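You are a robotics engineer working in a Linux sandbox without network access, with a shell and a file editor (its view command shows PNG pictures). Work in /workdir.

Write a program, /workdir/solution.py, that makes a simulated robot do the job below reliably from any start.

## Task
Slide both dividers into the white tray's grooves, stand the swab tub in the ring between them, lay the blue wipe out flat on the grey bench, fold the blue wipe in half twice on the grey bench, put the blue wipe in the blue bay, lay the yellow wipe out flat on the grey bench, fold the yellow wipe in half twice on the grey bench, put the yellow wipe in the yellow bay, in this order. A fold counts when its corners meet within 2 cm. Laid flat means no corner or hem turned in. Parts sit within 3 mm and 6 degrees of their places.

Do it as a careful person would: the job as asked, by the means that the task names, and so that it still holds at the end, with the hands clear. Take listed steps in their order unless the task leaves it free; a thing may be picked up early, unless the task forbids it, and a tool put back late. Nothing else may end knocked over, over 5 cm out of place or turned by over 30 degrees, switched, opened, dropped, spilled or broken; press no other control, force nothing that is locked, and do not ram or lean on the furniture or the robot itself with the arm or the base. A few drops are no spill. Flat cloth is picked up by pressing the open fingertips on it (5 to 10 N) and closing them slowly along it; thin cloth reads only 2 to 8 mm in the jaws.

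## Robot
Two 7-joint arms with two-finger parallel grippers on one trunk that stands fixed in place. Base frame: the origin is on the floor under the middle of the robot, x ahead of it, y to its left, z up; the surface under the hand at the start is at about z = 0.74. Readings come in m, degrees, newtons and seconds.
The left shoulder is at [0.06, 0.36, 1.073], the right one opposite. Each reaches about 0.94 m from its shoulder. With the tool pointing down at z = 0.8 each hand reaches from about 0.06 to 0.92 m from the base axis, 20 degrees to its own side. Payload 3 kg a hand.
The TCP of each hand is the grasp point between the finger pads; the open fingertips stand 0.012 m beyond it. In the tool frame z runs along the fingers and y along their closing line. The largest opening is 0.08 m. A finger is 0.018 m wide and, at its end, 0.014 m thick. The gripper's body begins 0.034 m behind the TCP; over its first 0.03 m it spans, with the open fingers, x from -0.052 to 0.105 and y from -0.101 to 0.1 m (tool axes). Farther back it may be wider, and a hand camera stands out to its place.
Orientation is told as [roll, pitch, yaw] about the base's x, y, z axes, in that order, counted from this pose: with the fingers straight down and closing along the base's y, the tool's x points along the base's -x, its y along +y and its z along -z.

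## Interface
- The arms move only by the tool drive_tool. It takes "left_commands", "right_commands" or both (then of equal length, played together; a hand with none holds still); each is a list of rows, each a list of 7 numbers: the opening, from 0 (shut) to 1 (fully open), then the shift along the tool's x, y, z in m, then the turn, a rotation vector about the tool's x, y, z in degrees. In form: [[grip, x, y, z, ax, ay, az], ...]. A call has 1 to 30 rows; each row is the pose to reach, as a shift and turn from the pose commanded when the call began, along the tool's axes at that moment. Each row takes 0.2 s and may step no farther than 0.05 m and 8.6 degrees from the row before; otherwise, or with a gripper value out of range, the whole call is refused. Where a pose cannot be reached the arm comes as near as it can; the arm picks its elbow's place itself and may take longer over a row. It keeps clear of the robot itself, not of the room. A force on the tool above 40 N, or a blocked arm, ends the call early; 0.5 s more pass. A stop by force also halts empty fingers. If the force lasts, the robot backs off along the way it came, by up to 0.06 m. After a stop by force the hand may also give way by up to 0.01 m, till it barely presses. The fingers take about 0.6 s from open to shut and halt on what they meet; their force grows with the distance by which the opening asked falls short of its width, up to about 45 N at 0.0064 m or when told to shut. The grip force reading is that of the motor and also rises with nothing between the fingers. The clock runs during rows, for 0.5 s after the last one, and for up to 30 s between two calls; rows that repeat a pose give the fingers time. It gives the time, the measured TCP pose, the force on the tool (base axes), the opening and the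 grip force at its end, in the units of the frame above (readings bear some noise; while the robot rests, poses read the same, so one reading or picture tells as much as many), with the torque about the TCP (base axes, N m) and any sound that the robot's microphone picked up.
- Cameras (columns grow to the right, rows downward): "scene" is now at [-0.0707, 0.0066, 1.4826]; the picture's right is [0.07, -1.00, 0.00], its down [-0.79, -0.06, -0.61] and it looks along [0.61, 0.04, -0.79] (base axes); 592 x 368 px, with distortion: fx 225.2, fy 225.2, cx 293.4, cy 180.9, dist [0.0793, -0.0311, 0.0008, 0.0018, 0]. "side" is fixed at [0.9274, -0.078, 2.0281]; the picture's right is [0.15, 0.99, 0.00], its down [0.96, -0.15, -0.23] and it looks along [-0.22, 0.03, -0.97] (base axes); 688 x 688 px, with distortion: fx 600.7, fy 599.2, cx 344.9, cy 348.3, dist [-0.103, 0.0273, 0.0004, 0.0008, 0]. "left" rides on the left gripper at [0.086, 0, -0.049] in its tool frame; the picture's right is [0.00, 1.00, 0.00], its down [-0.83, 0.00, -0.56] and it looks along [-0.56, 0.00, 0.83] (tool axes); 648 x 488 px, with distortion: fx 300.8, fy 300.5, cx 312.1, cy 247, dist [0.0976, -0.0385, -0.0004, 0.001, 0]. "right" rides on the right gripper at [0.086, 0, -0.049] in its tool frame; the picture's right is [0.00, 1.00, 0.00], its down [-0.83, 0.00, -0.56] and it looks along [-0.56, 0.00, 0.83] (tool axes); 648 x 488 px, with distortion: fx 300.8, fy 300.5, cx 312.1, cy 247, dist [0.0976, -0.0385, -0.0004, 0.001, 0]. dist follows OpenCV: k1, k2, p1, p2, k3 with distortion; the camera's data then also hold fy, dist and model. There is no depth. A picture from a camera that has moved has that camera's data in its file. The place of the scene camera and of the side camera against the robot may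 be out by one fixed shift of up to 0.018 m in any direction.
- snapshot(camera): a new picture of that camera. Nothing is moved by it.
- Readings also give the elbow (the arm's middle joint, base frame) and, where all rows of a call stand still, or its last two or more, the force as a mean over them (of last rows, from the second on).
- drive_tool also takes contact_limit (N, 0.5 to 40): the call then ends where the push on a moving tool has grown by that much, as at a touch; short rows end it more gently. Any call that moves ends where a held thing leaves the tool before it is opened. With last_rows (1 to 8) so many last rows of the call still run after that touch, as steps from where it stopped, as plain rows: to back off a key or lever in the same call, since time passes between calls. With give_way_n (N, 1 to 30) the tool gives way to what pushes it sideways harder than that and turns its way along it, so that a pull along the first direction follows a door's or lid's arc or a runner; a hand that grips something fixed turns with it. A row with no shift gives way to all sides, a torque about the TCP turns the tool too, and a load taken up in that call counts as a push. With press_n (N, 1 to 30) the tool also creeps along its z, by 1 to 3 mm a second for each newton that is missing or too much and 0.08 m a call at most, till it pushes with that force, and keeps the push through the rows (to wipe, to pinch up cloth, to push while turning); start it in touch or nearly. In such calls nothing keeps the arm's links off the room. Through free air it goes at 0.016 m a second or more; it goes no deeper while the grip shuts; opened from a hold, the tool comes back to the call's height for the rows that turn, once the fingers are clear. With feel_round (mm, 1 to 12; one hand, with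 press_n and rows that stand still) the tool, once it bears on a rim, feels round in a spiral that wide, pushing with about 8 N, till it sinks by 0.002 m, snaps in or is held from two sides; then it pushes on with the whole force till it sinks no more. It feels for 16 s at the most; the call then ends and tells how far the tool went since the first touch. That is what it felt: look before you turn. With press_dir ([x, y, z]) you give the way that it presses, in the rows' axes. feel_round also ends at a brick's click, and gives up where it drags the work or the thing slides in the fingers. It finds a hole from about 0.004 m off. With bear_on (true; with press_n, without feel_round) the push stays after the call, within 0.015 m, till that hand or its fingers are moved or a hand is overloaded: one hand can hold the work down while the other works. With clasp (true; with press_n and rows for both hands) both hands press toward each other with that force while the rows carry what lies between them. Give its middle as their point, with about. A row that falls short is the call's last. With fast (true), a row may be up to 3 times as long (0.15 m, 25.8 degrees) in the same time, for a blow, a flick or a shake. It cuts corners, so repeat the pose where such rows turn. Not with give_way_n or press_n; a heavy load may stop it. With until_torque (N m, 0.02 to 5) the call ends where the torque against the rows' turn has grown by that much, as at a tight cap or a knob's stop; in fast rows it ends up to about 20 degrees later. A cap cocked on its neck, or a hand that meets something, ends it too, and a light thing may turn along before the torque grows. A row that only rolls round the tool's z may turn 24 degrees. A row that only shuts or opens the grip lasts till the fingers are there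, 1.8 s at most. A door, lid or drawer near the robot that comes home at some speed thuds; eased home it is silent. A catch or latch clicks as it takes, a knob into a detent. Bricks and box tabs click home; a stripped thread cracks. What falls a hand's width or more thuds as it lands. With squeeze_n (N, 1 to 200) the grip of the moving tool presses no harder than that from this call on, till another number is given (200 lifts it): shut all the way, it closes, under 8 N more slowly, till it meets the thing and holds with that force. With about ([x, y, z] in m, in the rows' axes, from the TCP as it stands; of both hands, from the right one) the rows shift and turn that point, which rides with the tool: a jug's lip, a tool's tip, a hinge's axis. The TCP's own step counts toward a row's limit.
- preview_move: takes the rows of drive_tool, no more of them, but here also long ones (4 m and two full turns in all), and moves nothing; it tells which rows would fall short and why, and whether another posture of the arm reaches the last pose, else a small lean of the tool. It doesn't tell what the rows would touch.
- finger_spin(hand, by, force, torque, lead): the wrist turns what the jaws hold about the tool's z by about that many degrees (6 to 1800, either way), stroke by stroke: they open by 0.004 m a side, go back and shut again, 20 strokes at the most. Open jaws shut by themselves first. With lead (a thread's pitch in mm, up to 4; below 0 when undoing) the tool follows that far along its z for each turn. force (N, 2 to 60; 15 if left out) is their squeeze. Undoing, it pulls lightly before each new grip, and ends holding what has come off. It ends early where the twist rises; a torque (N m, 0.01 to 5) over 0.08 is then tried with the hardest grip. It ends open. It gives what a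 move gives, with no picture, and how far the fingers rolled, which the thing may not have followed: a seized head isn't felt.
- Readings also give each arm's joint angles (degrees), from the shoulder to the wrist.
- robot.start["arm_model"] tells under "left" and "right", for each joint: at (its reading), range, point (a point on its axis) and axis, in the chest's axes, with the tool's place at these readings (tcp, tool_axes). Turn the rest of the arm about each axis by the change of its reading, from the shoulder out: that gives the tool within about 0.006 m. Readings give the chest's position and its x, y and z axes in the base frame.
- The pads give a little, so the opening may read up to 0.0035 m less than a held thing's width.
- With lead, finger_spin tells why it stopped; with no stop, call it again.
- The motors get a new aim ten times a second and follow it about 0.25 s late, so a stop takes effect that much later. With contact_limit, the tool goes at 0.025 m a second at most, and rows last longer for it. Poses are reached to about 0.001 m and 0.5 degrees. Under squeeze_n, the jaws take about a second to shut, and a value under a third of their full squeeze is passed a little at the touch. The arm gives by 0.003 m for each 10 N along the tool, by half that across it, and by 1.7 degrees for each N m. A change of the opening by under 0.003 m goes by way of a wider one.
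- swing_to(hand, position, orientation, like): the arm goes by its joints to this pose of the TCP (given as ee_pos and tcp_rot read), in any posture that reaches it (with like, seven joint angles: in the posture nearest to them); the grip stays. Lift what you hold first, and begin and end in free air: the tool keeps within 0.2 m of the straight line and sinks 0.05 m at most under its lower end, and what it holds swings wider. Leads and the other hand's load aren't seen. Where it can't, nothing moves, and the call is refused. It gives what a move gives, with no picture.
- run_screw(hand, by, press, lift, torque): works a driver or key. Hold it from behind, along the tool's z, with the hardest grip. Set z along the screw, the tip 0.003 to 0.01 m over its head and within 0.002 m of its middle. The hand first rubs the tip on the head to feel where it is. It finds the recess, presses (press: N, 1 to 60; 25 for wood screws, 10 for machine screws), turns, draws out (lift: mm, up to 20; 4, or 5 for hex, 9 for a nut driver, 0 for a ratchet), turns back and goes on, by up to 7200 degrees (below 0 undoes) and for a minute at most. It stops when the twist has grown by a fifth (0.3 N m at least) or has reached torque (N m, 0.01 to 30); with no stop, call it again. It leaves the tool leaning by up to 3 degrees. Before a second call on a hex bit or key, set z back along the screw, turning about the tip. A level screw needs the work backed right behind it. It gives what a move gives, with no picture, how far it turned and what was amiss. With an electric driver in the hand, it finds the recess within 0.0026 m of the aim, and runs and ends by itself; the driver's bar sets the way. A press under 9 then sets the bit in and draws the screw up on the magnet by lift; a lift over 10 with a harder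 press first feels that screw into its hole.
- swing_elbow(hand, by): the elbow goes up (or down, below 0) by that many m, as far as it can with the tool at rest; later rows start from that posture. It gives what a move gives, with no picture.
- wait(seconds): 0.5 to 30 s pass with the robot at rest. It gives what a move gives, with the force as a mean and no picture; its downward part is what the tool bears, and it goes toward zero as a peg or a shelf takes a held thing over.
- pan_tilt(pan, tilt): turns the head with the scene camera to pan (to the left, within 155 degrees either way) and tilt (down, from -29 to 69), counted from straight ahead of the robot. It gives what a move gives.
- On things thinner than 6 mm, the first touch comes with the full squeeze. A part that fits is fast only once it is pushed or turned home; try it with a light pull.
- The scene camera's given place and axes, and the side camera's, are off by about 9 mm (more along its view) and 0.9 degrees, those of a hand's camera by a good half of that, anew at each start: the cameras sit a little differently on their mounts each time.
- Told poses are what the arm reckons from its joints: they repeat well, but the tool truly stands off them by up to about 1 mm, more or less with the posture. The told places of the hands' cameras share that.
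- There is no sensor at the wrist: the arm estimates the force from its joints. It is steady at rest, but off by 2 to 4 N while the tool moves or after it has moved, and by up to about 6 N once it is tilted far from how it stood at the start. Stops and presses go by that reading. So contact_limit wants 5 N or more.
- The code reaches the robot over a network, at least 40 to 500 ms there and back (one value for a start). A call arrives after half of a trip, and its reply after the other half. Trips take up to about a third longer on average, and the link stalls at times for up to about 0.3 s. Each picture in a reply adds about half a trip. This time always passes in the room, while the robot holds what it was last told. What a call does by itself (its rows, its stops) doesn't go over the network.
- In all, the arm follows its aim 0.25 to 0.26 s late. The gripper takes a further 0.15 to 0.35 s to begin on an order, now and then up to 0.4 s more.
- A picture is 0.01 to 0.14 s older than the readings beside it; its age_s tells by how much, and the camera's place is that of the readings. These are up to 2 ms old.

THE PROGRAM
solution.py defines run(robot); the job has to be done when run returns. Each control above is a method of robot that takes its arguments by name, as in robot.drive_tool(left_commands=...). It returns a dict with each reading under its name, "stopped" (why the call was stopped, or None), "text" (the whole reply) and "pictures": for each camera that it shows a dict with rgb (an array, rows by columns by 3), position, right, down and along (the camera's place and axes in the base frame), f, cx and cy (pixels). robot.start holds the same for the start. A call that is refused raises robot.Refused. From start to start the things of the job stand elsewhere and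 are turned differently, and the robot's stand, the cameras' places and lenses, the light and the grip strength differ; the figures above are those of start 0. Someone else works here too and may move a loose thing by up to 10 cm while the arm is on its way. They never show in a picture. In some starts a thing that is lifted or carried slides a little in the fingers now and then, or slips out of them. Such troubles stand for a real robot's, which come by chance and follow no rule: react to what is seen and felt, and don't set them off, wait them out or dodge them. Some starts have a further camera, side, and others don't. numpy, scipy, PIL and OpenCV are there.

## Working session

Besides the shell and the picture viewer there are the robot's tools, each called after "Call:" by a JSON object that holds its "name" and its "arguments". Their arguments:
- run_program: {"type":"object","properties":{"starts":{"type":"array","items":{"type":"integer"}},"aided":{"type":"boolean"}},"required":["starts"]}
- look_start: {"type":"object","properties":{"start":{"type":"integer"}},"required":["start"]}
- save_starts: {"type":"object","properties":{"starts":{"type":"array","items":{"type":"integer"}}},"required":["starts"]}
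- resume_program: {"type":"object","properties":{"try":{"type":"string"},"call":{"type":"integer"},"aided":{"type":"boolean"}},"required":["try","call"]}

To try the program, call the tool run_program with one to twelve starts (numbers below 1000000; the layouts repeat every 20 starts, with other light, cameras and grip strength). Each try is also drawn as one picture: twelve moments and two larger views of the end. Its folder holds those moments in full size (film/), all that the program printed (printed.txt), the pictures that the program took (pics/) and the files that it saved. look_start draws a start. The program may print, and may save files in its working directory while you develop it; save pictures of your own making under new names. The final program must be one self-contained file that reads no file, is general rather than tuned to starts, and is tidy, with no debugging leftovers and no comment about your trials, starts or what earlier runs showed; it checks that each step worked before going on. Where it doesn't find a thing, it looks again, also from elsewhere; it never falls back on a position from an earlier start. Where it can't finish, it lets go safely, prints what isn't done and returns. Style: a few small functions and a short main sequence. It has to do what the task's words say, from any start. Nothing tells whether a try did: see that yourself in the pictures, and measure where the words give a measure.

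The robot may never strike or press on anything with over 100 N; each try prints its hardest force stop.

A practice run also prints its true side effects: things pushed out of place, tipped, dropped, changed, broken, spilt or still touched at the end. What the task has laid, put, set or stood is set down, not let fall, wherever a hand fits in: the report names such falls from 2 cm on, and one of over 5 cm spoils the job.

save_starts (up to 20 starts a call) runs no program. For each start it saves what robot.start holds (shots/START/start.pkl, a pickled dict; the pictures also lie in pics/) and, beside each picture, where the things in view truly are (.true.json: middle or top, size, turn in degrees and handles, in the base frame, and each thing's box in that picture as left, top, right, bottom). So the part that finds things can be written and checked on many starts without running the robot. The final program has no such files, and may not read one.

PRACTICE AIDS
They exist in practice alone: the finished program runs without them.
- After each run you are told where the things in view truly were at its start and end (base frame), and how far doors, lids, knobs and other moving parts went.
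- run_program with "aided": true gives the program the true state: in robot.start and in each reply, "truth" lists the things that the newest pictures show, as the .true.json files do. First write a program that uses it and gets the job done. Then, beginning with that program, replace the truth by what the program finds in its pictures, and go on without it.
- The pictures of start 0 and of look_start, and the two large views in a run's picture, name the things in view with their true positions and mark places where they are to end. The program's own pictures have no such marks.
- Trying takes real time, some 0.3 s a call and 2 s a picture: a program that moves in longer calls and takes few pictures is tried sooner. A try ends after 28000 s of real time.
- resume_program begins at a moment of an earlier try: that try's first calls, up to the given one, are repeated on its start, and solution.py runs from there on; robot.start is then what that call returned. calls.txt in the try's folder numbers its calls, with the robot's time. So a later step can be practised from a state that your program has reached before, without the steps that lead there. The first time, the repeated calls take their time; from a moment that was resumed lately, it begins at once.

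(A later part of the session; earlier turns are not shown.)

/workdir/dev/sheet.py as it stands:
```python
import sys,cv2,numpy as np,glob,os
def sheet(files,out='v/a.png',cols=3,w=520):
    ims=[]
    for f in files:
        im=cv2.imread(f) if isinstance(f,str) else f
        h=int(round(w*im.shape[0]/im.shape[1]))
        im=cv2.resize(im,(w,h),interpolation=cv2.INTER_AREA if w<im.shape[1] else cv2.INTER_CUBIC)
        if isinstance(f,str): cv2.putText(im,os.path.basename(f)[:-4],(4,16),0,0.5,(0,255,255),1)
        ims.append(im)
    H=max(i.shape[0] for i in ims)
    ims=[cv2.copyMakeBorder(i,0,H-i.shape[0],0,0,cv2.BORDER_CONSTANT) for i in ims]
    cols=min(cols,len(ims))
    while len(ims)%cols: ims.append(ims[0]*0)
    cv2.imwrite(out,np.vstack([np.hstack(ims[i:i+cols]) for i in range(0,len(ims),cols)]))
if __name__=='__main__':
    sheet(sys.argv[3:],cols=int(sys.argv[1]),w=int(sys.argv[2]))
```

Call:
{"name": "run_program", "arguments": {"starts": [0,1,2,13], "aided": true}}

```text
start 0: the program ran to its end; ended at 58 s after 42 calls; force stops 1, the hardest at 40 N; side effects: none; picture: runs/003_start0/film.png
truly, at the start (base frame, m): red divider middle [0.792, -0.352, 0.774], turned -83.0 degrees; red divider middle [0.836, -0.346, 0.774], turned -83.0 degrees; swab tub middle [0.794, -0.056, 0.785], turned -125.0 degrees; blue wipe middle [0.674, 0.419, 0.758], its own corners [[0.61, 0.477, 0.741], [0.615, 0.39, 0.741], [0.664, 0.314, 0.741], [0.759, 0.481, 0.745]], 32% lying open; grey bench top [0.62, 0.052, 0.74], turned -90.0 degrees; blue bay top [0.64, -0.187, 0.744], turned 180.0 degrees; yellow wipe middle [0.702, 0.123, 0.755], its own corners [[0.743, 0.062, 0.741], [0.78, 0.173, 0.764], [0.65, 0.233, 0.741],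 [0.632, 0.016, 0.745]], 43% lying open; yellow bay top [0.64, -0.409, 0.744], turned 180.0 degrees; white tray middle [0.64, -0.298, 0.762], turned 180.0 degrees; black slotted rest middle [0.814, -0.349, 0.75], turned -83.0 degrees
truly, at the end (base frame, m): red divider middle [0.792, -0.352, 0.774], turned -83.0 degrees; red divider middle [0.836, -0.346, 0.774], turned -83.0 degrees; swab tub middle [0.794, -0.056, 0.785], turned -125.0 degrees; blue wipe middle [0.674, 0.419, 0.758], its own corners [[0.61, 0.477, 0.741], [0.615, 0.39, 0.741], [0.664, 0.314, 0.741], [0.759, 0.481, 0.745]], 32% lying open; grey bench top [0.62, 0.052, 0.74], turned -90.0 degrees; blue bay top [0.64, -0.187, 0.744], turned 180.0 degrees; yellow wipe middle [0.702, 0.123, 0.755], its own corners [[0.743, 0.062, 0.741], [0.78, 0.173, 0.764], [0.65, 0.233, 0.741], [0.632, 0.016, 0.745]], 43% lying open; yellow bay top [0.64, -0.409, 0.744], turned 180.0 degrees; white tray middle [0.64, -0.298, 0.762], turned 180.0 degrees; black slotted rest middle [0.814, -0.349, 0.75], turned -83.0 degrees
[1] clock 1.2 real 0.7 stop=None r:[0.6219, -0.2984, 0.9889][0.2, 20.0, 0.3] F[-0.7, -0.4, 0.3] w0.0801 g0.1 []
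[2] snap right real 0.9
[3] clock 5.5 real 1.5 stop=None r:[0.6359, -0.2696, 0.9573][-0.1, 15.0, -80.3] F[0.3, -1.3, 1.6] w0.0801 g0.0 []
[4] snap right real 0.8
[5] clock 9.8 real 1.5 stop=None r:[0.5853, -0.2979, 0.9016][0.2, 0.2, 0.1] F[-1.3, 0.5, 0.4] w0.0801 g0.0 []
[6] snap right real 1.2
[7] clock 14.2 real 1.6 stop=None r:[0.64, -0.3263, 0.9575][0.1, 15.2, 90.3] F[1.2, -1.1, -1.0] w0.0801 g0.0 []
[8] snap right real 0.9
[9] clock 18.5 real 1.4 stop=None r:[0.6662, -0.3021, 0.9083][-0.2, 10.4, 170.1] F[-0.2, 0.2, -1.2] w0.0801 g0.0 []
[10] snap right real 0.8
[11] clock 21.6 real 1.1 stop=None r:[0.5482, -0.299, 0.8569][-0.1, 9.8, 180.0] F[0.5, -1.2, -1.8] w0.0801 g0.1 []
[12] snap right real 0.8
[13] clock 24.2 real 1.0 stop=None r:[0.5477, -0.298, 0.9563][-0.2, 9.8, 180.0] F[1.7, 0.1, -0.4] w0.0801 g0.0 []
[14] clock 27.6 real 1.9 stop=stopped in row 1 (right hand): the arm was blocked (forearm on something outside); the commanded pose is now the measured one r:[0.5484, -0.2979, 0.9556][0.2, 9.7, -180.0] F[0.6, 0.4, -0.6] w0.0801 g0.0 []
[15] snap right real 0.8
[16] clock 34.3 real 2.6 stop=None r:[0.7285, -0.2692, 0.8476][0.0, 5.1, -0.1] F[0.4, -0.1, 0.3] w0.0801 g0.0 []
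[17] snap right real 0.9
[18] clock 36.9 real 0.7 stop=None r:[0.7278, -0.2688, 0.9476][0.0, 5.0, 0.1] F[-0.8, -0.7, -0.3] w0.0801 g0.1 []
[19] clock 38.9 real 1.0 stop=None r:[0.7544, -0.3558, 0.9071][0.1, -0.2, 6.8] F[0.9, 0.2, -0.6] w0.0801 g0.0 []
[20] snap right real 1.3
[21] clock 44.3 real 2.0 stop=None r:[0.7925, -0.3562, 0.9115][0.3, 15.2, 97.1] F[1.9, -0.4, -0.6] w0.0801 g0.1 []
[22] snap right real 1.1
[23] clock 48.6 real 1.6 stop=stopped in row 12 (right hand): the force on the tool passed its limit at 40 N (the readings are from after the stop); the commanded pose is now the measured one r:[0.4958, -0.4609, 1.0154][-2.6, 3.0, 23.9] F[2.0, -0.8, 0.5] w0.0801 g0.0 []
[24] clock 52.1 real 2.3 stop=None l:[0.64, -0.1805, 0.9921][0.0, -0.1, -89.9] F[0.9, 0.8, -1.1] w0.0801 g0.2 []
[25] snap left real 1.5
[26] clock 54.4 real 0.6 stop=None l:[0.6417, -0.1828, 0.9917][0.0, 0.2, -92.4] F[1.7, 0.1, -1.6] w0.0801 g0.1 []
[27] snap left real 0.9
[28] clock 56.7 real 0.7 stop=None l:[0.639, -0.184, 0.9917][0.1, 0.6, -90.9] F[1.0, -1.0, 0.0] w0.0801 g0.1 []
[29] snap left real 1.3
total 44.38029479980469

start 1: the program ran to its end; ended at 58 s after 42 calls; force stops 0; side effects: pressed on side fence with the arm or base; picture: runs/003_start1/film.png
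truly, at the start (base frame, m): red divider middle [0.843, -0.231, 0.774], turned -113.0 degrees; red divider middle [0.883, -0.248, 0.774], turned -113.0 degrees; swab tub middle [0.779, -0.055, 0.785], turned -73.0 degrees; blue wipe middle [0.677, 0.401, 0.758], its own corners [[0.597, 0.415, 0.741], [0.633, 0.354, 0.741], [0.696, 0.306, 0.741], [0.733, 0.494, 0.746]], 33% lying open; grey bench top [0.62, 0.052, 0.74], turned -90.0 degrees; blue bay top [0.64, -0.187, 0.744], turned 180.0 degrees; yellow wipe middle [0.753, 0.086, 0.755], its own corners [[0.783, 0.037, 0.743], [0.818, 0.166, 0.741], [0.717, 0.175, 0.741], [0.715, -0.03, 0.746]], 39% lying open; yellow bay top [0.64, -0.409, 0.744], turned 180.0 degrees; white tray middle [0.64, -0.298, 0.762], turned 180.0 degrees; black slotted rest middle [0.863, -0.239, 0.75], turned -113.0 degrees
truly, at the end (base frame, m): red divider middle [0.843, -0.231, 0.774], turned -113.0 degrees; red divider middle [0.883, -0.248, 0.774], turned -113.0 degrees; swab tub middle [0.779, -0.055, 0.785], turned -73.0 degrees; blue wipe middle [0.677, 0.401, 0.758], its own corners [[0.597, 0.415, 0.741], [0.633, 0.354, 0.741], [0.696, 0.306, 0.741], [0.733, 0.494, 0.746]], 33% lying open; grey bench top [0.62, 0.052, 0.74], turned -90.0 degrees; blue bay top [0.64, -0.187, 0.744], turned 180.0 degrees; yellow wipe middle [0.753, 0.086, 0.755], its own corners [[0.783, 0.037, 0.743], [0.818, 0.166, 0.741], [0.717, 0.175, 0.741], [0.715, -0.03, 0.746]], 39% lying open; yellow bay top [0.64, -0.409, 0.744], turned 180.0 degrees; black slotted rest middle [0.863, -0.239, 0.75], turned -113.0 degrees; white tray middle [0.64, -0.298, 0.762], turned 180.0 degrees
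5] clock 10.3 real 1.3 stop=None r:[0.5853, -0.2976, 0.9016][-0.1, 0.1, 0.4] F[-1.2, 2.3, 1.6] w0.0801 g0.2 []
[6] snap right real 1.1
[7] clock 14.9 real 1.6 stop=None r:[0.64, -0.3269, 0.9572][0.0, 14.7, 90.1] F[-0.7, 4.4, 1.4] w0.0801 g0.1 []
[8] snap right real 0.9
[9] clock 19.4 real 1.5 stop=None r:[0.6662, -0.303, 0.9095][0.1, 10.2, 170.2] F[-2.8, 2.2, 2.3] w0.0801 g0.2 []
[10] snap right real 1.0
[11] clock 22.5 real 1.0 stop=None r:[0.5479, -0.2985, 0.8558][0.2, 10.3, -179.9] F[-1.9, 3.2, 2.5] w0.0801 g0.0 []
[12] snap right real 0.8
[13] clock 25.4 real 0.7 stop=None r:[0.5484, -0.2984, 0.9563][-0.1, 9.9, -180.0] F[-1.8, 0.8, 0.4] w0.0801 g0.2 []
[14] clock 28.7 real 1.8 stop=stopped in row 1 (right hand): the arm was blocked (forearm on something outside); the commanded pose is now the measured one r:[0.5482, -0.2984, 0.9553][0.3, 9.8, -179.9] F[-0.9, 3.1, 2.2] w0.0801 g0.2 []
[15] snap right real 0.9
[16] clock 32.7 real 1.3 stop=stopped in row 5 (right hand): the arm was blocked (forearm on something outside); the commanded pose is now the measured one r:[0.5746, -0.2965, 0.9399][1.5, 9.2, -154.0] F[-1.1, 0.3, 2.7] w0.0801 g0.0 []
[17] snap right real 0.9
[18] clock 36.2 real 1.0 stop=stopped in row 3 (right hand): the arm was blocked (forearm on something outside); the commanded pose is now the measured one r:[0.5751, -0.2938, 0.9788][1.8, 9.4, -153.7] F[-1.3, 1.8, 1.9] w0.0801 g0.0 []
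[19] clock 37.5 real 0.8 stop=stopped in row 4 (right hand): the arm was blocked (forearm on something outside); the commanded pose is now the measured one r:[0.5979, -0.2879, 0.9729][3.3, 8.3, -140.8] F[-0.6, 2.2, 2.3] w0.0801 g0.1 []
[20] snap right real 1.4
[21] clock 43.8 real 3.2 stop=None r:[0.816, -0.2392, 0.9187][1.1, 14.7, 83.3] F[-1.8, 2.4, 0.7] w0.0801 g0.0 []
[22] snap right real 0.9
[23] clock 48.4 real 1.7 stop=stopped in row 4 (right hand): the arm was blocked (upper arm on something outside); the commanded pose is now the measured one r:[0.7494, -0.2366, 0.9299][-1.1, 12.6, 72.5] F[-3.4, 1.5, 2.3] w0.0801 g0.1 []
[24] clock 51.3 real 2.2 stop=None l:[0.6267, -0.0961, 0.9922][0.0, -0.1, -70.3] F[0.6, -0.4, 1.3] w0.0801 g0.0 []
[25] snap left real 1.4
[26] clock 53.7 real 0.7 stop=None l:[0.6267, -0.0959, 0.9925][0.0, -0.2, -70.2] F[0.4, 0.0, 1.7] w0.0801 g0.1 []
[27] snap left real 1.1
[28] clock 56.2 real 0.7 stop=None l:[0.6268, -0.0959, 0.9925][0.0, -0.2, -70.2] F[0.0, -0.5, 1.6] w0.0801 g0.1 []
[29] snap left real 1.4
total 44.88743567466736

start 2: the program ran to its end; ended at 57 s after 42 calls; force stops 1, the hardest at 57 N; side effects: none; picture: runs/003_start2/film.png
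truly, at the start (base frame, m): red divider middle [0.787, -0.265, 0.774], turned -75.0 degrees; red divider middle [0.83, -0.254, 0.774], turned -75.0 degrees; swab tub middle [0.857, -0.039, 0.785], turned -138.0 degrees; blue wipe middle [0.616, 0.391, 0.757], its own corners [[0.575, 0.424, 0.741], [0.547, 0.365, 0.759], [0.615, 0.264, 0.741], [0.724, 0.431, 0.746]], 37% lying open; grey bench top [0.62, 0.052, 0.74], turned -90.0 degrees; blue bay top [0.64, -0.187, 0.744], turned 180.0 degrees; yellow wipe middle [0.771, 0.077, 0.754], its own corners [[0.806, 0.043, 0.742], [0.837, 0.151, 0.751], [0.709, 0.172, 0.741], [0.714, -0.045, 0.744]], 46% lying open; yellow bay top [0.64, -0.409, 0.744], turned 180.0 degrees; white tray middle [0.64, -0.298, 0.762], turned 180.0 degrees; black slotted rest middle [0.809, -0.259, 0.75], turned -75.0 degrees
truly, at the end (base frame, m): red divider middle [0.787, -0.265, 0.774], turned -75.0 degrees; red divider middle [0.83, -0.254, 0.774], turned -75.0 degrees; swab tub middle [0.857, -0.039, 0.785], turned -138.0 degrees; blue wipe middle [0.616, 0.391, 0.757], its own corners [[0.575, 0.424, 0.741], [0.547, 0.365, 0.759], [0.615, 0.264, 0.741], [0.724, 0.431, 0.746]], 37% lying open; grey bench top [0.62, 0.052, 0.74], turned -90.0 degrees; blue bay top [0.64, -0.187, 0.744], turned 180.0 degrees; yellow wipe middle [0.771, 0.077, 0.754], its own corners [[0.806, 0.043, 0.742], [0.837, 0.151, 0.751], [0.709, 0.172, 0.741], [0.714, -0.045, 0.744]], 46% lying open; yellow bay top [0.64, -0.409, 0.744], turned 180.0 degrees; white tray middle [0.64, -0.298, 0.762], turned 180.0 degrees; black slotted rest middle [0.809, -0.259, 0.75], turned -75.0 degrees
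[1] clock 1.3 real 0.7 stop=None r:[0.6223, -0.2983, 0.9886][0.3, 20.1, -0.1] F[-0.3, 0.7, -2.0] w0.08 g0.2 []
[2] snap right real 0.8
[3] clock 5.5 real 1.3 stop=None r:[0.6356, -0.2695, 0.9577][-0.2, 14.8, -80.3] F[-0.9, 0.3, -0.8] w0.08 g0.1 []
[4] snap right real 0.8
[5] clock 9.9 real 1.4 stop=None r:[0.5859, -0.2991, 0.902][-0.2, -0.1, 0.4] F[0.1, 0.8, -1.0] w0.08 g0.1 []
[6] snap right real 1.0
[7] clock 14.5 real 1.5 stop=None r:[0.64, -0.3268, 0.9577][0.1, 14.9, 90.5] F[-2.1, 0.5, -2.7] w0.08 g0.0 []
[8] snap right real 0.9
[9] clock 18.8 real 1.4 stop=None r:[0.6658, -0.3027, 0.9076][0.1, 10.0, 170.0] F[-2.1, 0.6, -0.1] w0.08 g0.1 []
[10] snap right real 0.9
[11] clock 21.8 real 0.8 stop=None r:[0.5489, -0.2976, 0.8563][0.1, 10.3, 180.0] F[0.9, 0.3, 0.2] w0.08 g0.1 []
[12] snap right real 0.9
[13] clock 24.7 real 0.7 stop=None r:[0.5489, -0.2987, 0.9568][-0.1, 9.9, 179.9] F[-0.4, 1.1, -1.2] w0.08 g0.1 []
[14] clock 30.0 real 2.7 stop=None r:[0.6827, -0.2971, 0.9053][0.1, 34.2, 0.0] F[-1.0, 0.6, -3.6] w0.08 g0.0 []
[15] snap right real 0.8
[16] clock 33.0 real 0.8 stop=None r:[0.7288, -0.2689, 0.8476][0.0, 4.9, 0.0] F[-1.8, -0.1, -0.9] w0.08 g0.1 []
[17] snap right real 0.9
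[18] clock 35.8 real 0.8 stop=None r:[0.7291, -0.2684, 0.9473][0.0, 4.8, 0.1] F[-0.9, -0.1, -2.1] w0.08 g0.0 []
[19] clock 37.0 real 0.9 stop=None r:[0.7498, -0.2746, 0.9063][-0.1, -0.1, 15.1] F[-1.5, 0.0, -1.0] w0.08 g0.1 []
[20] snap right real 1.0
[21] clock 41.7 real 1.6 stop=None r:[0.7877, -0.2669, 0.9117][0.2, 14.9, 105.2] F[-2.3, 0.5, -1.8] w0.08 g0.0 []
[22] snap right real 0.9
[23] clock 46.6 real 1.8 stop=stopped in row 14 (right hand): the force on the tool passed its limit at 57 N (the readings are from after the stop); the commanded pose is now the measured one r:[0.4504, -0.4593, 1.0307][-3.7, 2.8, 15.7] F[-1.4, 5.0, -1.4] w0.08 g0.1 []
[24] clock 50.0 real 1.9 stop=None l:[0.6398, -0.1814, 0.9922][0.1, 0.0, -89.8] F[-0.6, 0.2, 0.8] w0.08 g0.0 []
[25] snap left real 1.8
[26] clock 52.5 real 0.7 stop=None l:[0.6414, -0.1841, 0.9922][0.1, 0.0, -91.8] F[-0.8, -0.3, 0.4] w0.08 g0.1 []
[27] snap left real 1.1
[28] clock 55.0 real 0.9 stop=None l:[0.6386, -0.185, 0.992][0.1, 0.5, -90.2] F[-0.5, -0.5, 0.0] w0.08 g0.1 []
[29] snap left real 1.2
total 41.72783136367798

start 13: the program ran to its end; ended at 48 s after 42 calls; force stops 0; side effects: none; picture: runs/003_start13/film.png
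truly, at the start (base frame, m): red divider middle [0.806, -0.373, 0.774], turned -117.0 degrees; red divider middle [0.845, -0.394, 0.774], turned -117.0 degrees; swab tub middle [0.716, -0.089, 0.785], turned -150.0 degrees; blue wipe middle [0.717, 0.312, 0.758], its own corners [[0.645, 0.371, 0.744], [0.645, 0.277, 0.741], [0.7, 0.226, 0.743], [0.807, 0.375, 0.746]], 34% lying open; grey bench top [0.62, 0.002, 0.74], turned -90.0 degrees; blue bay top [0.64, -0.237, 0.744], turned 180.0 degrees; yellow wipe middle [0.721, 0.026, 0.756], its own corners [[0.733, -0.03, 0.741], [0.812, 0.035, 0.773], [0.68, 0.143, 0.741], [0.634, -0.059, 0.742]], 40% lying open; yellow bay top [0.64, -0.459, 0.744], turned 180.0 degrees; white tray middle [0.64, -0.348, 0.762], turned 180.0 degrees; black slotted rest middle [0.825, -0.383, 0.75], turned -117.0 degrees
truly, at the end (base frame, m): red divider middle [0.806, -0.373, 0.774], turned -117.0 degrees; red divider middle [0.845, -0.394, 0.774], turned -117.0 degrees; swab tub middle [0.716, -0.089, 0.785], turned -150.0 degrees; blue wipe middle [0.717, 0.312, 0.758], its own corners [[0.645, 0.371, 0.744], [0.645, 0.277, 0.741], [0.7, 0.226, 0.743], [0.807, 0.375, 0.746]], 34% lying open; grey bench top [0.62, 0.002, 0.74], turned -90.0 degrees; blue bay top [0.64, -0.237, 0.744], turned 180.0 degrees; yellow wipe middle [0.721, 0.026, 0.756], its own corners [[0.733, -0.03, 0.741], [0.812, 0.035, 0.773], [0.68, 0.143, 0.741], [0.634, -0.059, 0.742]], 40% lying open; yellow bay top [0.64, -0.459, 0.744], turned 180.0 degrees; white tray middle [0.64, -0.348, 0.762], turned 180.0 degrees; black slotted rest middle [0.825, -0.383, 0.75], turned -117.0 degrees
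801 g0.1 []
[4] snap right real 0.8
[5] clock 9.6 real 1.3 stop=None r:[0.5856, -0.3486, 0.9019][0.0, 0.1, 0.0] F[0.7, -2.1, 1.4] w0.0801 g0.1 []
[6] snap right real 1.1
[7] clock 13.8 real 1.4 stop=None r:[0.64, -0.3764, 0.958][-0.2, 15.1, 90.3] F[1.6, -1.4, 1.3] w0.0801 g0.0 []
[8] snap right real 0.8
[9] clock 17.6 real 1.2 stop=None r:[0.6659, -0.3523, 0.9083][0.1, 10.0, 170.2] F[1.2, -1.8, 3.0] w0.0801 g0.1 []
[10] snap right real 0.7
[11] clock 20.2 real 0.7 stop=None r:[0.5485, -0.3476, 0.8565][-0.3, 9.9, -179.9] F[1.2, -1.2, 2.2] w0.0801 g0.0 []
[12] snap right real 0.8
[13] clock 22.6 real 0.7 stop=None r:[0.5482, -0.3472, 0.956][-0.4, 9.7, 179.9] F[0.8, -2.1, 0.9] w0.0801 g0.0 []
[14] clock 26.0 real 2.0 stop=stopped in row 2 (right hand): the arm was blocked (forearm on something outside); the commanded pose is now the measured one r:[0.5491, -0.3479, 0.9552][-0.2, 9.7, -179.1] F[1.2, -2.8, 0.5] w0.0801 g0.0 []
[15] snap right real 0.8
[16] clock 28.1 real 0.7 stop=stopped in row 2 (right hand): the arm was blocked (forearm on something outside); the commanded pose is now the measured one r:[0.554, -0.3474, 0.9525][0.4, 9.6, -175.0] F[1.0, -1.6, 3.5] w0.0801 g0.0 []
[17] snap right real 0.9
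[18] clock 30.1 real 0.4 stop=stopped in row 2 (right hand): the arm was blocked (forearm on something outside); the commanded pose is now the measured one r:[0.5541, -0.3469, 0.9531][0.4, 9.6, -175.0] F[0.4, -3.1, 1.8] w0.0801 g0.0 []
[19] clock 31.8 real 1.0 stop=stopped in row 2 (right hand): the arm was blocked (forearm on something outside); the commanded pose is now the measured one r:[0.5571, -0.3481, 0.9518][0.7, 9.5, -172.7] F[1.8, -2.7, 1.7] w0.0801 g0.2 []
[20] snap right real 0.8
[21] clock 36.8 real 2.1 stop=None r:[0.8048, -0.3749, 0.9123][0.3, 14.9, 62.9] F[-0.1, -2.6, 0.5] w0.0801 g0.1 []
[22] snap right real 1.1
[23] clock 40.2 real 1.2 stop=stopped in row 4 (right hand): the arm was blocked; the commanded pose is now the measured one r:[0.7221, -0.3942, 0.937][-1.7, 11.9, 49.9] F[1.5, -2.7, 1.1] w0.0801 g0.1 []
[24] clock 43.3 real 1.8 stop=None l:[0.6347, -0.19, 0.9958][0.1, -0.1, -82.2] F[0.5, 0.3, -0.1] w0.0801 g0.0 []
[25] snap left real 1.4
[26] clock 45.3 real 0.5 stop=None l:[0.6346, -0.1906, 0.9941][-0.1, -0.1, -82.7] F[0.3, 0.4, 0.6] w0.0801 g0.0 []
[27] snap left real 1.1
[28] clock 47.2 real 0.7 stop=None l:[0.6329, -0.1917, 0.9942][-0.1, 0.0, -81.7] F[0.8, 0.3, 0.0] w0.0801 g0.1 []
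[29] snap left real 1.2
total 38.37278652191162
```

```bash
cd /workdir; ls runs/*; tail -qn1 runs/*/printed.txt
```

```text
runs/002_start0:
calls.txt
film
film.png
pics
printed.txt
solution.py

runs/003_start0:
calls.txt
film
film.png
pics
printed.txt
solution.py
views.pkl

runs/003_start1:
calls.txt
film
film.png
pics
printed.txt
solution.py
views.pkl

runs/003_start13:
calls.txt
film
film.png
pics
printed.txt
solution.py
views.pkl

runs/003_start2:
calls.txt
film
film.png
pics
printed.txt
solution.py
views.pkl
total 41.84281611442566
total 44.38029479980469
total 44.88743567466736
total 38.37278652191162
total 41.72783136367798
```

```bash
cd /workdir; ls runs/003_start2/pics/*.png; python3 dev/sheet.py 4 480 $(ls runs/003_start2/pics/*right.png | tail -n +2) $(ls runs/003_start2/pics/*left.png | sed -n 2p)
```

```text
runs/003_start2/pics/000_left.png
runs/003_start2/pics/000_right.png
runs/003_start2/pics/000_scene.png
runs/003_start2/pics/000_side.png
runs/003_start2/pics/003_right.png
runs/003_start2/pics/007_right.png
runs/003_start2/pics/011_right.png
runs/003_start2/pics/014_right.png
runs/003_start2/pics/018_right.png
runs/003_start2/pics/021_right.png
runs/003_start2/pics/027_right.png
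runs/003_start2/pics/030_right.png
runs/003_start2/pics/035_right.png
runs/003_start2/pics/039_right.png
runs/003_start2/pics/044_left.png
runs/003_start2/pics/047_left.png
runs/003_start2/pics/051_left.png
```

View /workdir/v/a.png

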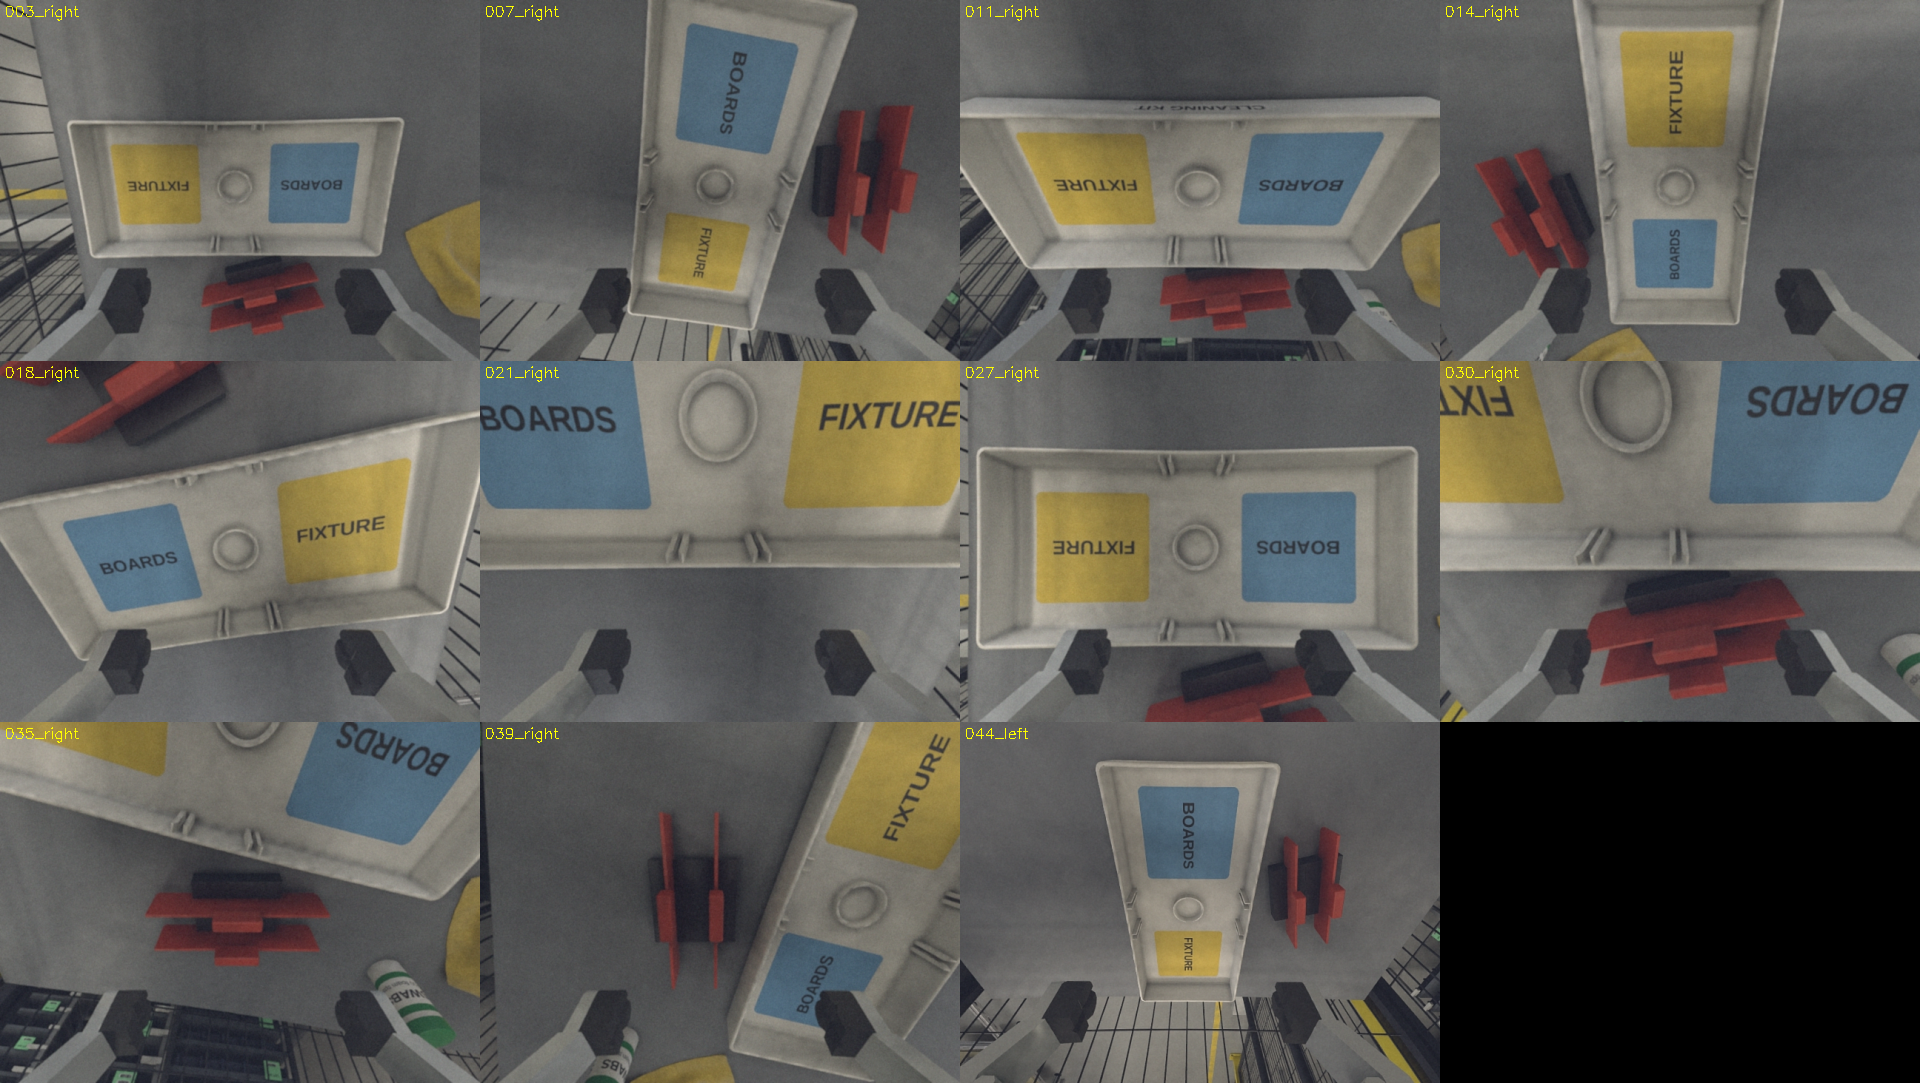

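```bash
cd /workdir; cat > dev/vis0.py <<'EOF'
import cv2, numpy as np, pickle, json
from scipy.optimize import least_squares
from scipy.spatial.transform import Rotation as Rot

class View:
    def __init__(self, pic, fix=np.zeros(6)):
        self.rgb = np.asarray(pic["rgb"])
        self.K = np.array([[pic["f"], 0, pic["cx"]], [0, pic.get("fy", pic["f"]), pic["cy"]], [0, 0, 1.0]])
        self.dist = np.asarray(pic.get("dist", np.zeros(5)), float)
        u, _, vt = np.linalg.svd(np.array([pic["right"], pic["down"], pic["along"]], float).T)
        self.told = np.asarray(pic["position"], float), u @ vt
        self.correct(fix)
        light = np.log(cv2.GaussianBlur(self.rgb.astype(np.float32), (0, 0), 0.7) + 8)
        tint = np.dstack([light[..., 0] - light[..., 1], light[..., 2] - light[..., 1]])
        grey = np.median(tint.reshape(-1,2)[::7], axis=0)
        grey = np.median(tint[np.linalg.norm(tint, axis=2) < 0.2], axis=0)
        self.tint = tint - grey
        self.grey=grey
    def correct(self, fix):
        self.at = self.told[0] + self.told[1] @ fix[:3]
        self.R = self.told[1] @ Rot.from_rotvec(fix[3:]).as_matrix()
    def pixels(self, pts):
        pts = np.asarray(pts, float)
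        c = (pts - self.at) @ self.R
        x, y = c[..., 0] / c[..., 2], c[..., 1] / c[..., 2]
        k1, k2, p1, p2, k3 = self.dist
        r = np.minimum(x * x + y * y, 2.5)
        s = 1 + r * (k1 + r * (k2 + r * k3))
        u = x * s + 2 * p1 * x * y + p2 * (r + 2 * x * x)
        v = y * s + p1 * (r + 2 * y * y) + 2 * p2 * x * y
        return np.stack([self.K[0, 0] * u + self.K[0, 2], self.K[1, 1] * v + self.K[1, 2]], -1)
    def own_rays(self, px):
        n = cv2.undistortPointsIter(np.asarray(px, float).reshape(-1, 1, 2), self.K, self.dist, None, None, (3, 30, 1e-6))[:, 0]
        return np.c_[n, np.ones(len(n))]
    def cut(self, own, z):
        d = own @ self.R.T
        return self.at + d * ((z - self.at[2]) / d[:, 2])[:, None]
    def on_plane(self, px, z):
        return self.cut(self.own_rays(px), z)
    def warp(self, img, origin, u, v, nu, nv):
        g = np.asarray(origin) + np.arange(nu)[None,:,None]*np.asarray(u) + np.arange(nv)[:,None,None]*np.asarray(v)
        p = self.pixels(g).astype(np.float32)
        return cv2.remap(img, p[...,0], p[...,1], cv2.INTER_CUBIC)
EOF
cat > dev/t1.py <<'EOF'
from vis0 import *
np.set_printoptions(precision=2,suppress=True,linewidth=200)
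for s in range(0,20):
    d=pickle.load(open(f'../shots/{s}/start.pkl','rb'))
    T={t['name']:t for t in json.load(open(f'../shots/{s}/pics/000_side.true.json'))['things']}
    o=[]
    for c,items in (('right',[('blue bay',[0.03,0,0]),('yellow bay',[0.03,0,0]),('red divider',[0,0,0.0])]),('left',[('blue wipe',[0,0,0]),('yellow wipe',[0,0,0])]),('scene',[('blue wipe',[0,0,0]),('swab tub',[0,0,0.04])])):
        v=View(d['pictures'][c]); o.append(c[0]+str(v.grey))
        for n,off in items:
            p=v.pixels(np.array(T[n].get('centre',T[n].get('top')))+off).astype(int)
            o.append(str(np.median(v.tint[p[1]-1:p[1]+2,p[0]-1:p[0]+2].reshape(-1,2),axis=0)))
    print(s,*o)
EOF
cd dev; python3 t1.py 2>/dev/null
```

```text
0 r[-0.09  0.06] [-0.24  0.15] [ 0.15 -0.7 ] [0.69 0.05] l[-0.05  0.07] [-0.17  0.14] [ 0.11 -0.39] s[0.   0.04] [-0.23  0.18] [-0.53 -0.3 ]
1 r[-0.05  0.03] [-0.24  0.14] [ 0.15 -0.69] [0.59 0.08] l[-0.07  0.06] [-0.16  0.12] [ 0.14 -0.4 ] s[-0.03  0.03] [-0.22  0.17] [-0.35 -0.25]
2 r[-0. -0.] [-0.25  0.15] [ 0.14 -0.67] [0.64 0.04] l[ 0.01 -0.  ] [-0.25  0.15] [ 0.12 -0.38] s[-0.07  0.04] [-0.25  0.17] [-0.52 -0.3 ]
3 r[ 0.01 -0.02] [-0.25  0.14] [ 0.15 -0.69] [ 0.68 -0.04] l[-0.01 -0.01] [-0.16  0.22] [0.07 0.05] s[ 0.   -0.03] [-0.19  0.16] [-0.14 -0.09]
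4 r[-0.01  0.02] [-0.23  0.15] [ 0.15 -0.67] [0.63 0.09] l[0.02 0.  ] [-0.14  0.12] [ 0.13 -0.51] s[ 0.   -0.01] [-0.22  0.15] [-0.51 -0.3 ]
5 r[-0.02 -0.  ] [-0.25  0.15] [ 0.15 -0.66] [0.54 0.13] l[ 0.01 -0.02] [-0.26  0.2 ] [ 0.13 -0.32] s[ 0.02 -0.02] [-0.19  0.14] [-0.29 -0.2 ]
6 r[-0.03  0.04] [-0.25  0.14] [ 0.14 -0.68] [ 0.66 -0.05] l[-0.06  0.06] [-0.23  0.15] [ 0.13 -0.46] s[-0.03  0.03] [-0.21  0.17] [-0.25 -0.14]
7 r[-0.02  0.  ] [-0.24  0.15] [ 0.15 -0.66] [0.6  0.14] l[-0.05  0.02] [-0.19  0.15] [ 0.13 -0.42] s[-0.   -0.01] [-0.16  0.12] [-0.09 -0.03]
8 r[ 0.   -0.01] [-0.23  0.14] [ 0.14 -0.64] [0.51 0.18] l[-0.   -0.06] [-0.23  0.15] [ 0.15 -0.46] s[-0.01 -0.02] [-0.2   0.17] [-0.5  -0.28]
9 r[ 0.01 -0.02] [-0.24  0.15] [ 0.14 -0.7 ] [0.49 0.17] l[-0.01 -0.01] [-0.21  0.17] [ 0.14 -0.33] s[ 0.01 -0.02] [-0.18  0.13] [-0.55 -0.35]
10 r[-0.03  0.06] [-0.24  0.16] [ 0.14 -0.68] [ 0.71 -0.09] l[-0.05  0.05] [-0.14  0.11] [ 0.16 -0.52] s[-0.04  0.07] [-0.24  0.16] [-0.54 -0.34]
11 r[-0.08  0.07] [-0.23  0.14] [ 0.15 -0.68] [ 0.64 -0.04] l[-0.02  0.06] [-0.13  0.1 ] [ 0.13 -0.32] s[-0.04  0.04] [-0.2   0.16] [-0.51 -0.28]
12 r[-0.  0.] [-0.25  0.14] [ 0.15 -0.66] [0.64 0.11] l[0.01 0.  ] [-0.25  0.15] [ 0.13 -0.56] s[-0.01  0.01] [-0.21  0.14] [-0.51 -0.26]
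13 r[-0.08  0.05] [-0.25  0.13] [ 0.14 -0.7 ] [0.7  0.01] l[-0.09  0.08] [-0.23  0.16] [ 0.16 -0.56] s[-0.07  0.05] [-0.21  0.17] [-0.49 -0.31]
14 r[-0.02  0.02] [-0.23  0.14] [ 0.14 -0.65] [ 0.69 -0.05] l[-0.06  0.04] [-0.25  0.19] [ 0.11 -0.4 ] s[ 0.01 -0.  ] [-0.23  0.2 ] [-0.54 -0.34]
15 r[-0.01  0.03] [-0.24  0.15] [ 0.14 -0.71] [0.7  0.07] l[-0.01  0.02] [-0.25  0.17] [ 0.13 -0.42] s[0.03 0.01] [-0.2   0.16] [-0.52 -0.33]
16 r[-0.01  0.02] [-0.25  0.14] [ 0.15 -0.7 ] [0.56 0.1 ] l[-0.03  0.05] [-0.16  0.17] [ 0.11 -0.15] s[0.03 0.  ] [-0.13  0.11] [-0.05  0.15]
17 r[-0.03  0.04] [-0.24  0.14] [ 0.15 -0.66] [0.61 0.09] l[-0.11  0.09] [-0.13  0.11] [ 0.13 -0.51] s[-0.05  0.04] [-0.21  0.15] [-0.39 -0.27]
18 r[ 0.05 -0.04] [-0.24  0.14] [ 0.15 -0.68] [0.65 0.05] l[-0.   -0.01] [-0.17  0.12] [ 0.11 -0.34] s[ 0.02 -0.03] [-0.19  0.14] [-0.03 -0.  ]
19 r[-0.06  0.06] [-0.23  0.15] [ 0.14 -0.66] [0.66 0.06] l[-0.06  0.06] [-0.17  0.18] [ 0.14 -0.62] s[-0.02  0.03] [-0.25  0.17] [-0.1  -0.07]
```

```bash
cd /workdir/dev; cat > cal0.py <<'EOF'
from vis0 import *
np.set_printoptions(precision=4,suppress=True,linewidth=200)
def strength(v,colour):
    r,b=v.tint[...,0],v.tint[...,1]
    return {"blue":np.minimum(b-r,4*b+0.1)/0.38,"yellow":np.minimum(-b,np.minimum(r-b,-b-(r-0.2)*2))/0.6,"red":(r-np.abs(b))/0.55,"green":np.minimum(-r,-2*b)/0.5}[colour]
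def outline(v,colour,blob):
    c=max(cv2.findContours(blob.astype(np.uint8),cv2.RETR_EXTERNAL,cv2.CHAIN_APPROX_NONE)[0],key=len)[:,0].astype(float)
    t=np.roll(c,-3,0)-np.roll(c,3,0); t/=np.linalg.norm(t,axis=1,keepdims=True)+1e-9
    n=np.c_[-t[:,1],t[:,0]]
    rgb=v.rgb.astype(np.float32)/np.exp([v.grey[0],0,v.grey[1]]).astype(np.float32)
    lin=rgb@np.float32({"blue":[-1,0,1],"yellow":[.5,.5,-1],"red":[1,-1,0],"green":[-.5,1,-.5]}[colour])
    s=np.arange(-3,3.01,0.25)
    g=(c[:,None]+s[None,:,None]*n[:,None]).astype(np.float32)
    pr=cv2.remap(lin,g[...,0],g[...,1],cv2.INTER_LINEAR)
    hi,lo=pr[:,:3].mean(1),pr[:,-3:].mean(1)
    off=np.clip((pr-lo[:,None])/(hi-lo+1e-6)[:,None],0,1).sum(1)*0.25-3.125
    h,w=blob.shape
    ok=(c[:,0]>4)&(c[:,1]>4)&(c[:,0]<w-5)&(c[:,1]<h-5)&(hi-lo>0.5*np.median(hi-lo))
    return (c+off[:,None]*n)[ok]
def label_rays(v,colour,centre):
    n,lab=cv2.connectedComponents((strength(v,colour)>0.5).astype(np.uint8))
    g=np.array([[a,b,0] for a in np.linspace(-.04,.04,7) for b in np.linspace(-.04,.04,7)])+centre
    p=np.round(v.pixels(g)).astype(int); p=p[(p>=0).all(1)&(p[:,0]<lab.shape[1])&(p[:,1]<lab.shape[0])]
    cnt=np.bincount(lab[p[:,1],p[:,0]],minlength=2); cnt[0]=0
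    if cnt.max()<5: return None
    return v.own_rays(outline(v,colour,lab==cnt.argmax())[::2])
def rr(p,h,r):
    q=np.abs(p)-h+r
    return np.linalg.norm(np.maximum(q,0),axis=1)+np.minimum(q.max(1),0)-r
def calib(views,c,free=True,dims=[0.111,0.06,0.059,0.006]):
    obs=[]
    for v in views:
        for col,sg in (("blue",1),("yellow",-1)):
            r=label_rays(v,col,c+[0,sg*0.111,0])
            if r is not None: obs.append((v,sg,r))
    def res(x):
        out=[]
        R=Rot.from_euler('z',x[9]).as_matrix()
        d=x[10:] if free else dims
        for v,sg,r in obs:
            v.correct(x[:6])
            p=(v.cut(r,x[8])-x[6:9])@R
            out.append(rr(p[:,:2]-[0,sg*d[0]],np.array(d[1:3]),d[3])*1000)
        return np.concatenate(out+[x[:3]/0.005,x[3:6]/0.01])
    x0=np.r_[np.zeros(6),c,0,dims if free else []]
    s=least_squares(res,x0,loss='soft_l1',f_scale=0.5,x_scale=0.001)
    s=least_squares(res,s.x,loss='cauchy',f_scale=0.5,x_scale=0.001)
    r=res(s.x)
    return s.x,np.median(np.abs(r))
if __name__=='__main__':
  for s in (0,1,2,13):
    T,out=pickle.load(open(f'../runs/003_start{s}/views.pkl','rb'))
    c=np.array([*T["white tray"][0]["centre"][:2],0.744])
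    V=[View(o[2]) for o in out if o[0]=='right' and o[1]=='tray']
    x,e=calib(V,c); print(s,x,e)
    pickle.dump(x,open(f'cal{s}.pkl','wb'))
    x,e=calib(V[:3],c); print(s,x,e)
EOF
time python3 cal0.py
```

```text
0 [-0.0048  0.0065 -0.0048 -0.001   0.0021 -0.0031  0.6394 -0.2981  0.743   0.0009  0.111   0.0597  0.0597  0.007 ] 0.09918411037381641
0 [-0.0048  0.0065 -0.0042 -0.0009  0.0021 -0.0019  0.6393 -0.2981  0.7433 -0.0003  0.1106  0.0595  0.0595  0.007 ] 0.07673497911044047
1 [-0.0052  0.0006 -0.0037 -0.0026  0.0122  0.0062  0.6395 -0.2986  0.7421 -0.0002  0.1111  0.0598  0.0598  0.0071] 0.1184201625066203
1 [-0.0064  0.0011 -0.0036 -0.0011  0.0162  0.0023  0.6394 -0.2985  0.7423  0.0049  0.111   0.0598  0.0598  0.0071] 0.07883253356773257
2 [-0.0044 -0.003   0.0037 -0.0012 -0.0018 -0.0009  0.6398 -0.2981  0.7429  0.0029  0.1104  0.0592  0.0592  0.007 ] 0.12691333070605995
2 [-0.005  -0.0032  0.0031 -0.0014 -0.0004 -0.0013  0.6397 -0.2982  0.7428  0.0036  0.1106  0.0593  0.0594  0.007 ] 0.10977958552519512
13 [-0.0007  0.0042 -0.0051 -0.0038 -0.0073 -0.0082  0.6389 -0.3484  0.7435 -0.0025  0.111   0.0596  0.0596  0.0069] 0.1352872587711794
13 [-0.0013  0.0041 -0.0058 -0.0042 -0.0065 -0.0063  0.6385 -0.3486  0.7439 -0.004   0.1111  0.0596  0.0597  0.007 ] 0.11930919729318673
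real	0m1.970s
user	0m3.062s
sys	0m0.235s
```

```bash
cd /workdir/dev; cat > t2.py <<'EOF'
from cal0 import *
from sheet import sheet
ims=[]
def grid(im,res,step=0.005):
    im=cv2.cvtColor(cv2.normalize(im,None,0,255,cv2.NORM_MINMAX),cv2.COLOR_RGB2BGR)
    k=int(round(step/res))
    for a in range(0,im.shape[1],k):
        for b in range(0,im.shape[0],k): cv2.circle(im,(a,b),1,(0,255,0) if (a//k)%2 or (b//k)%2 else (255,255,0),-1)
    return im
for s in (0,):
    T,out=pickle.load(open(f'../runs/003_start{s}/views.pkl','rb'))
    x=pickle.load(open(f'cal{s}.pkl','rb'))
    v=View([o for o in out if o[1]=='far'][0][2],x[:6])
    r=0.0001
    ims.append(grid(v.warp(v.rgb,x[6:9]+[0.06,0.0,0.041],[0,r,0],[r,0,0],600,400),r))
    ims.append(grid(v.warp(v.rgb,x[6:9]+[0.078,0.0,0.05],[0,r,0],[0,0,-r],600,600),r)[:400])
    ims.append(grid(v.warp(v.rgb,x[6:9]+[-0.03,-0.03,0.008],[0,r,0],[r,0,0],600,600),r)[100:500])
    d=T['red divider'][0]; a=np.radians(d['yaw']); u=np.array([np.cos(a),np.sin(a),0]); n=np.array([-u[1],u[0],0])
    vs=[View(o[2],x[:6]) for o in out if o[1]=='div']
    c=np.array([*d['centre'][:2],0.81])
    b=[grid(vs[0].warp(vs[0].rgb,c-0.09*u,u*r,[0,0,-r],1800,700),r),grid(vs[1].warp(vs[1].rgb,c-0.09*u-0.015*n-[0,0,0.008],u*r,n*r,1800,300),r)]
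cv2.imwrite('../v/a.png',cv2.resize(np.vstack([np.hstack(ims)]+b),None,fx=0.8,fy=0.8,interpolation=cv2.INTER_AREA))
EOF
python3 t2.py
```

```text
(no output)
```

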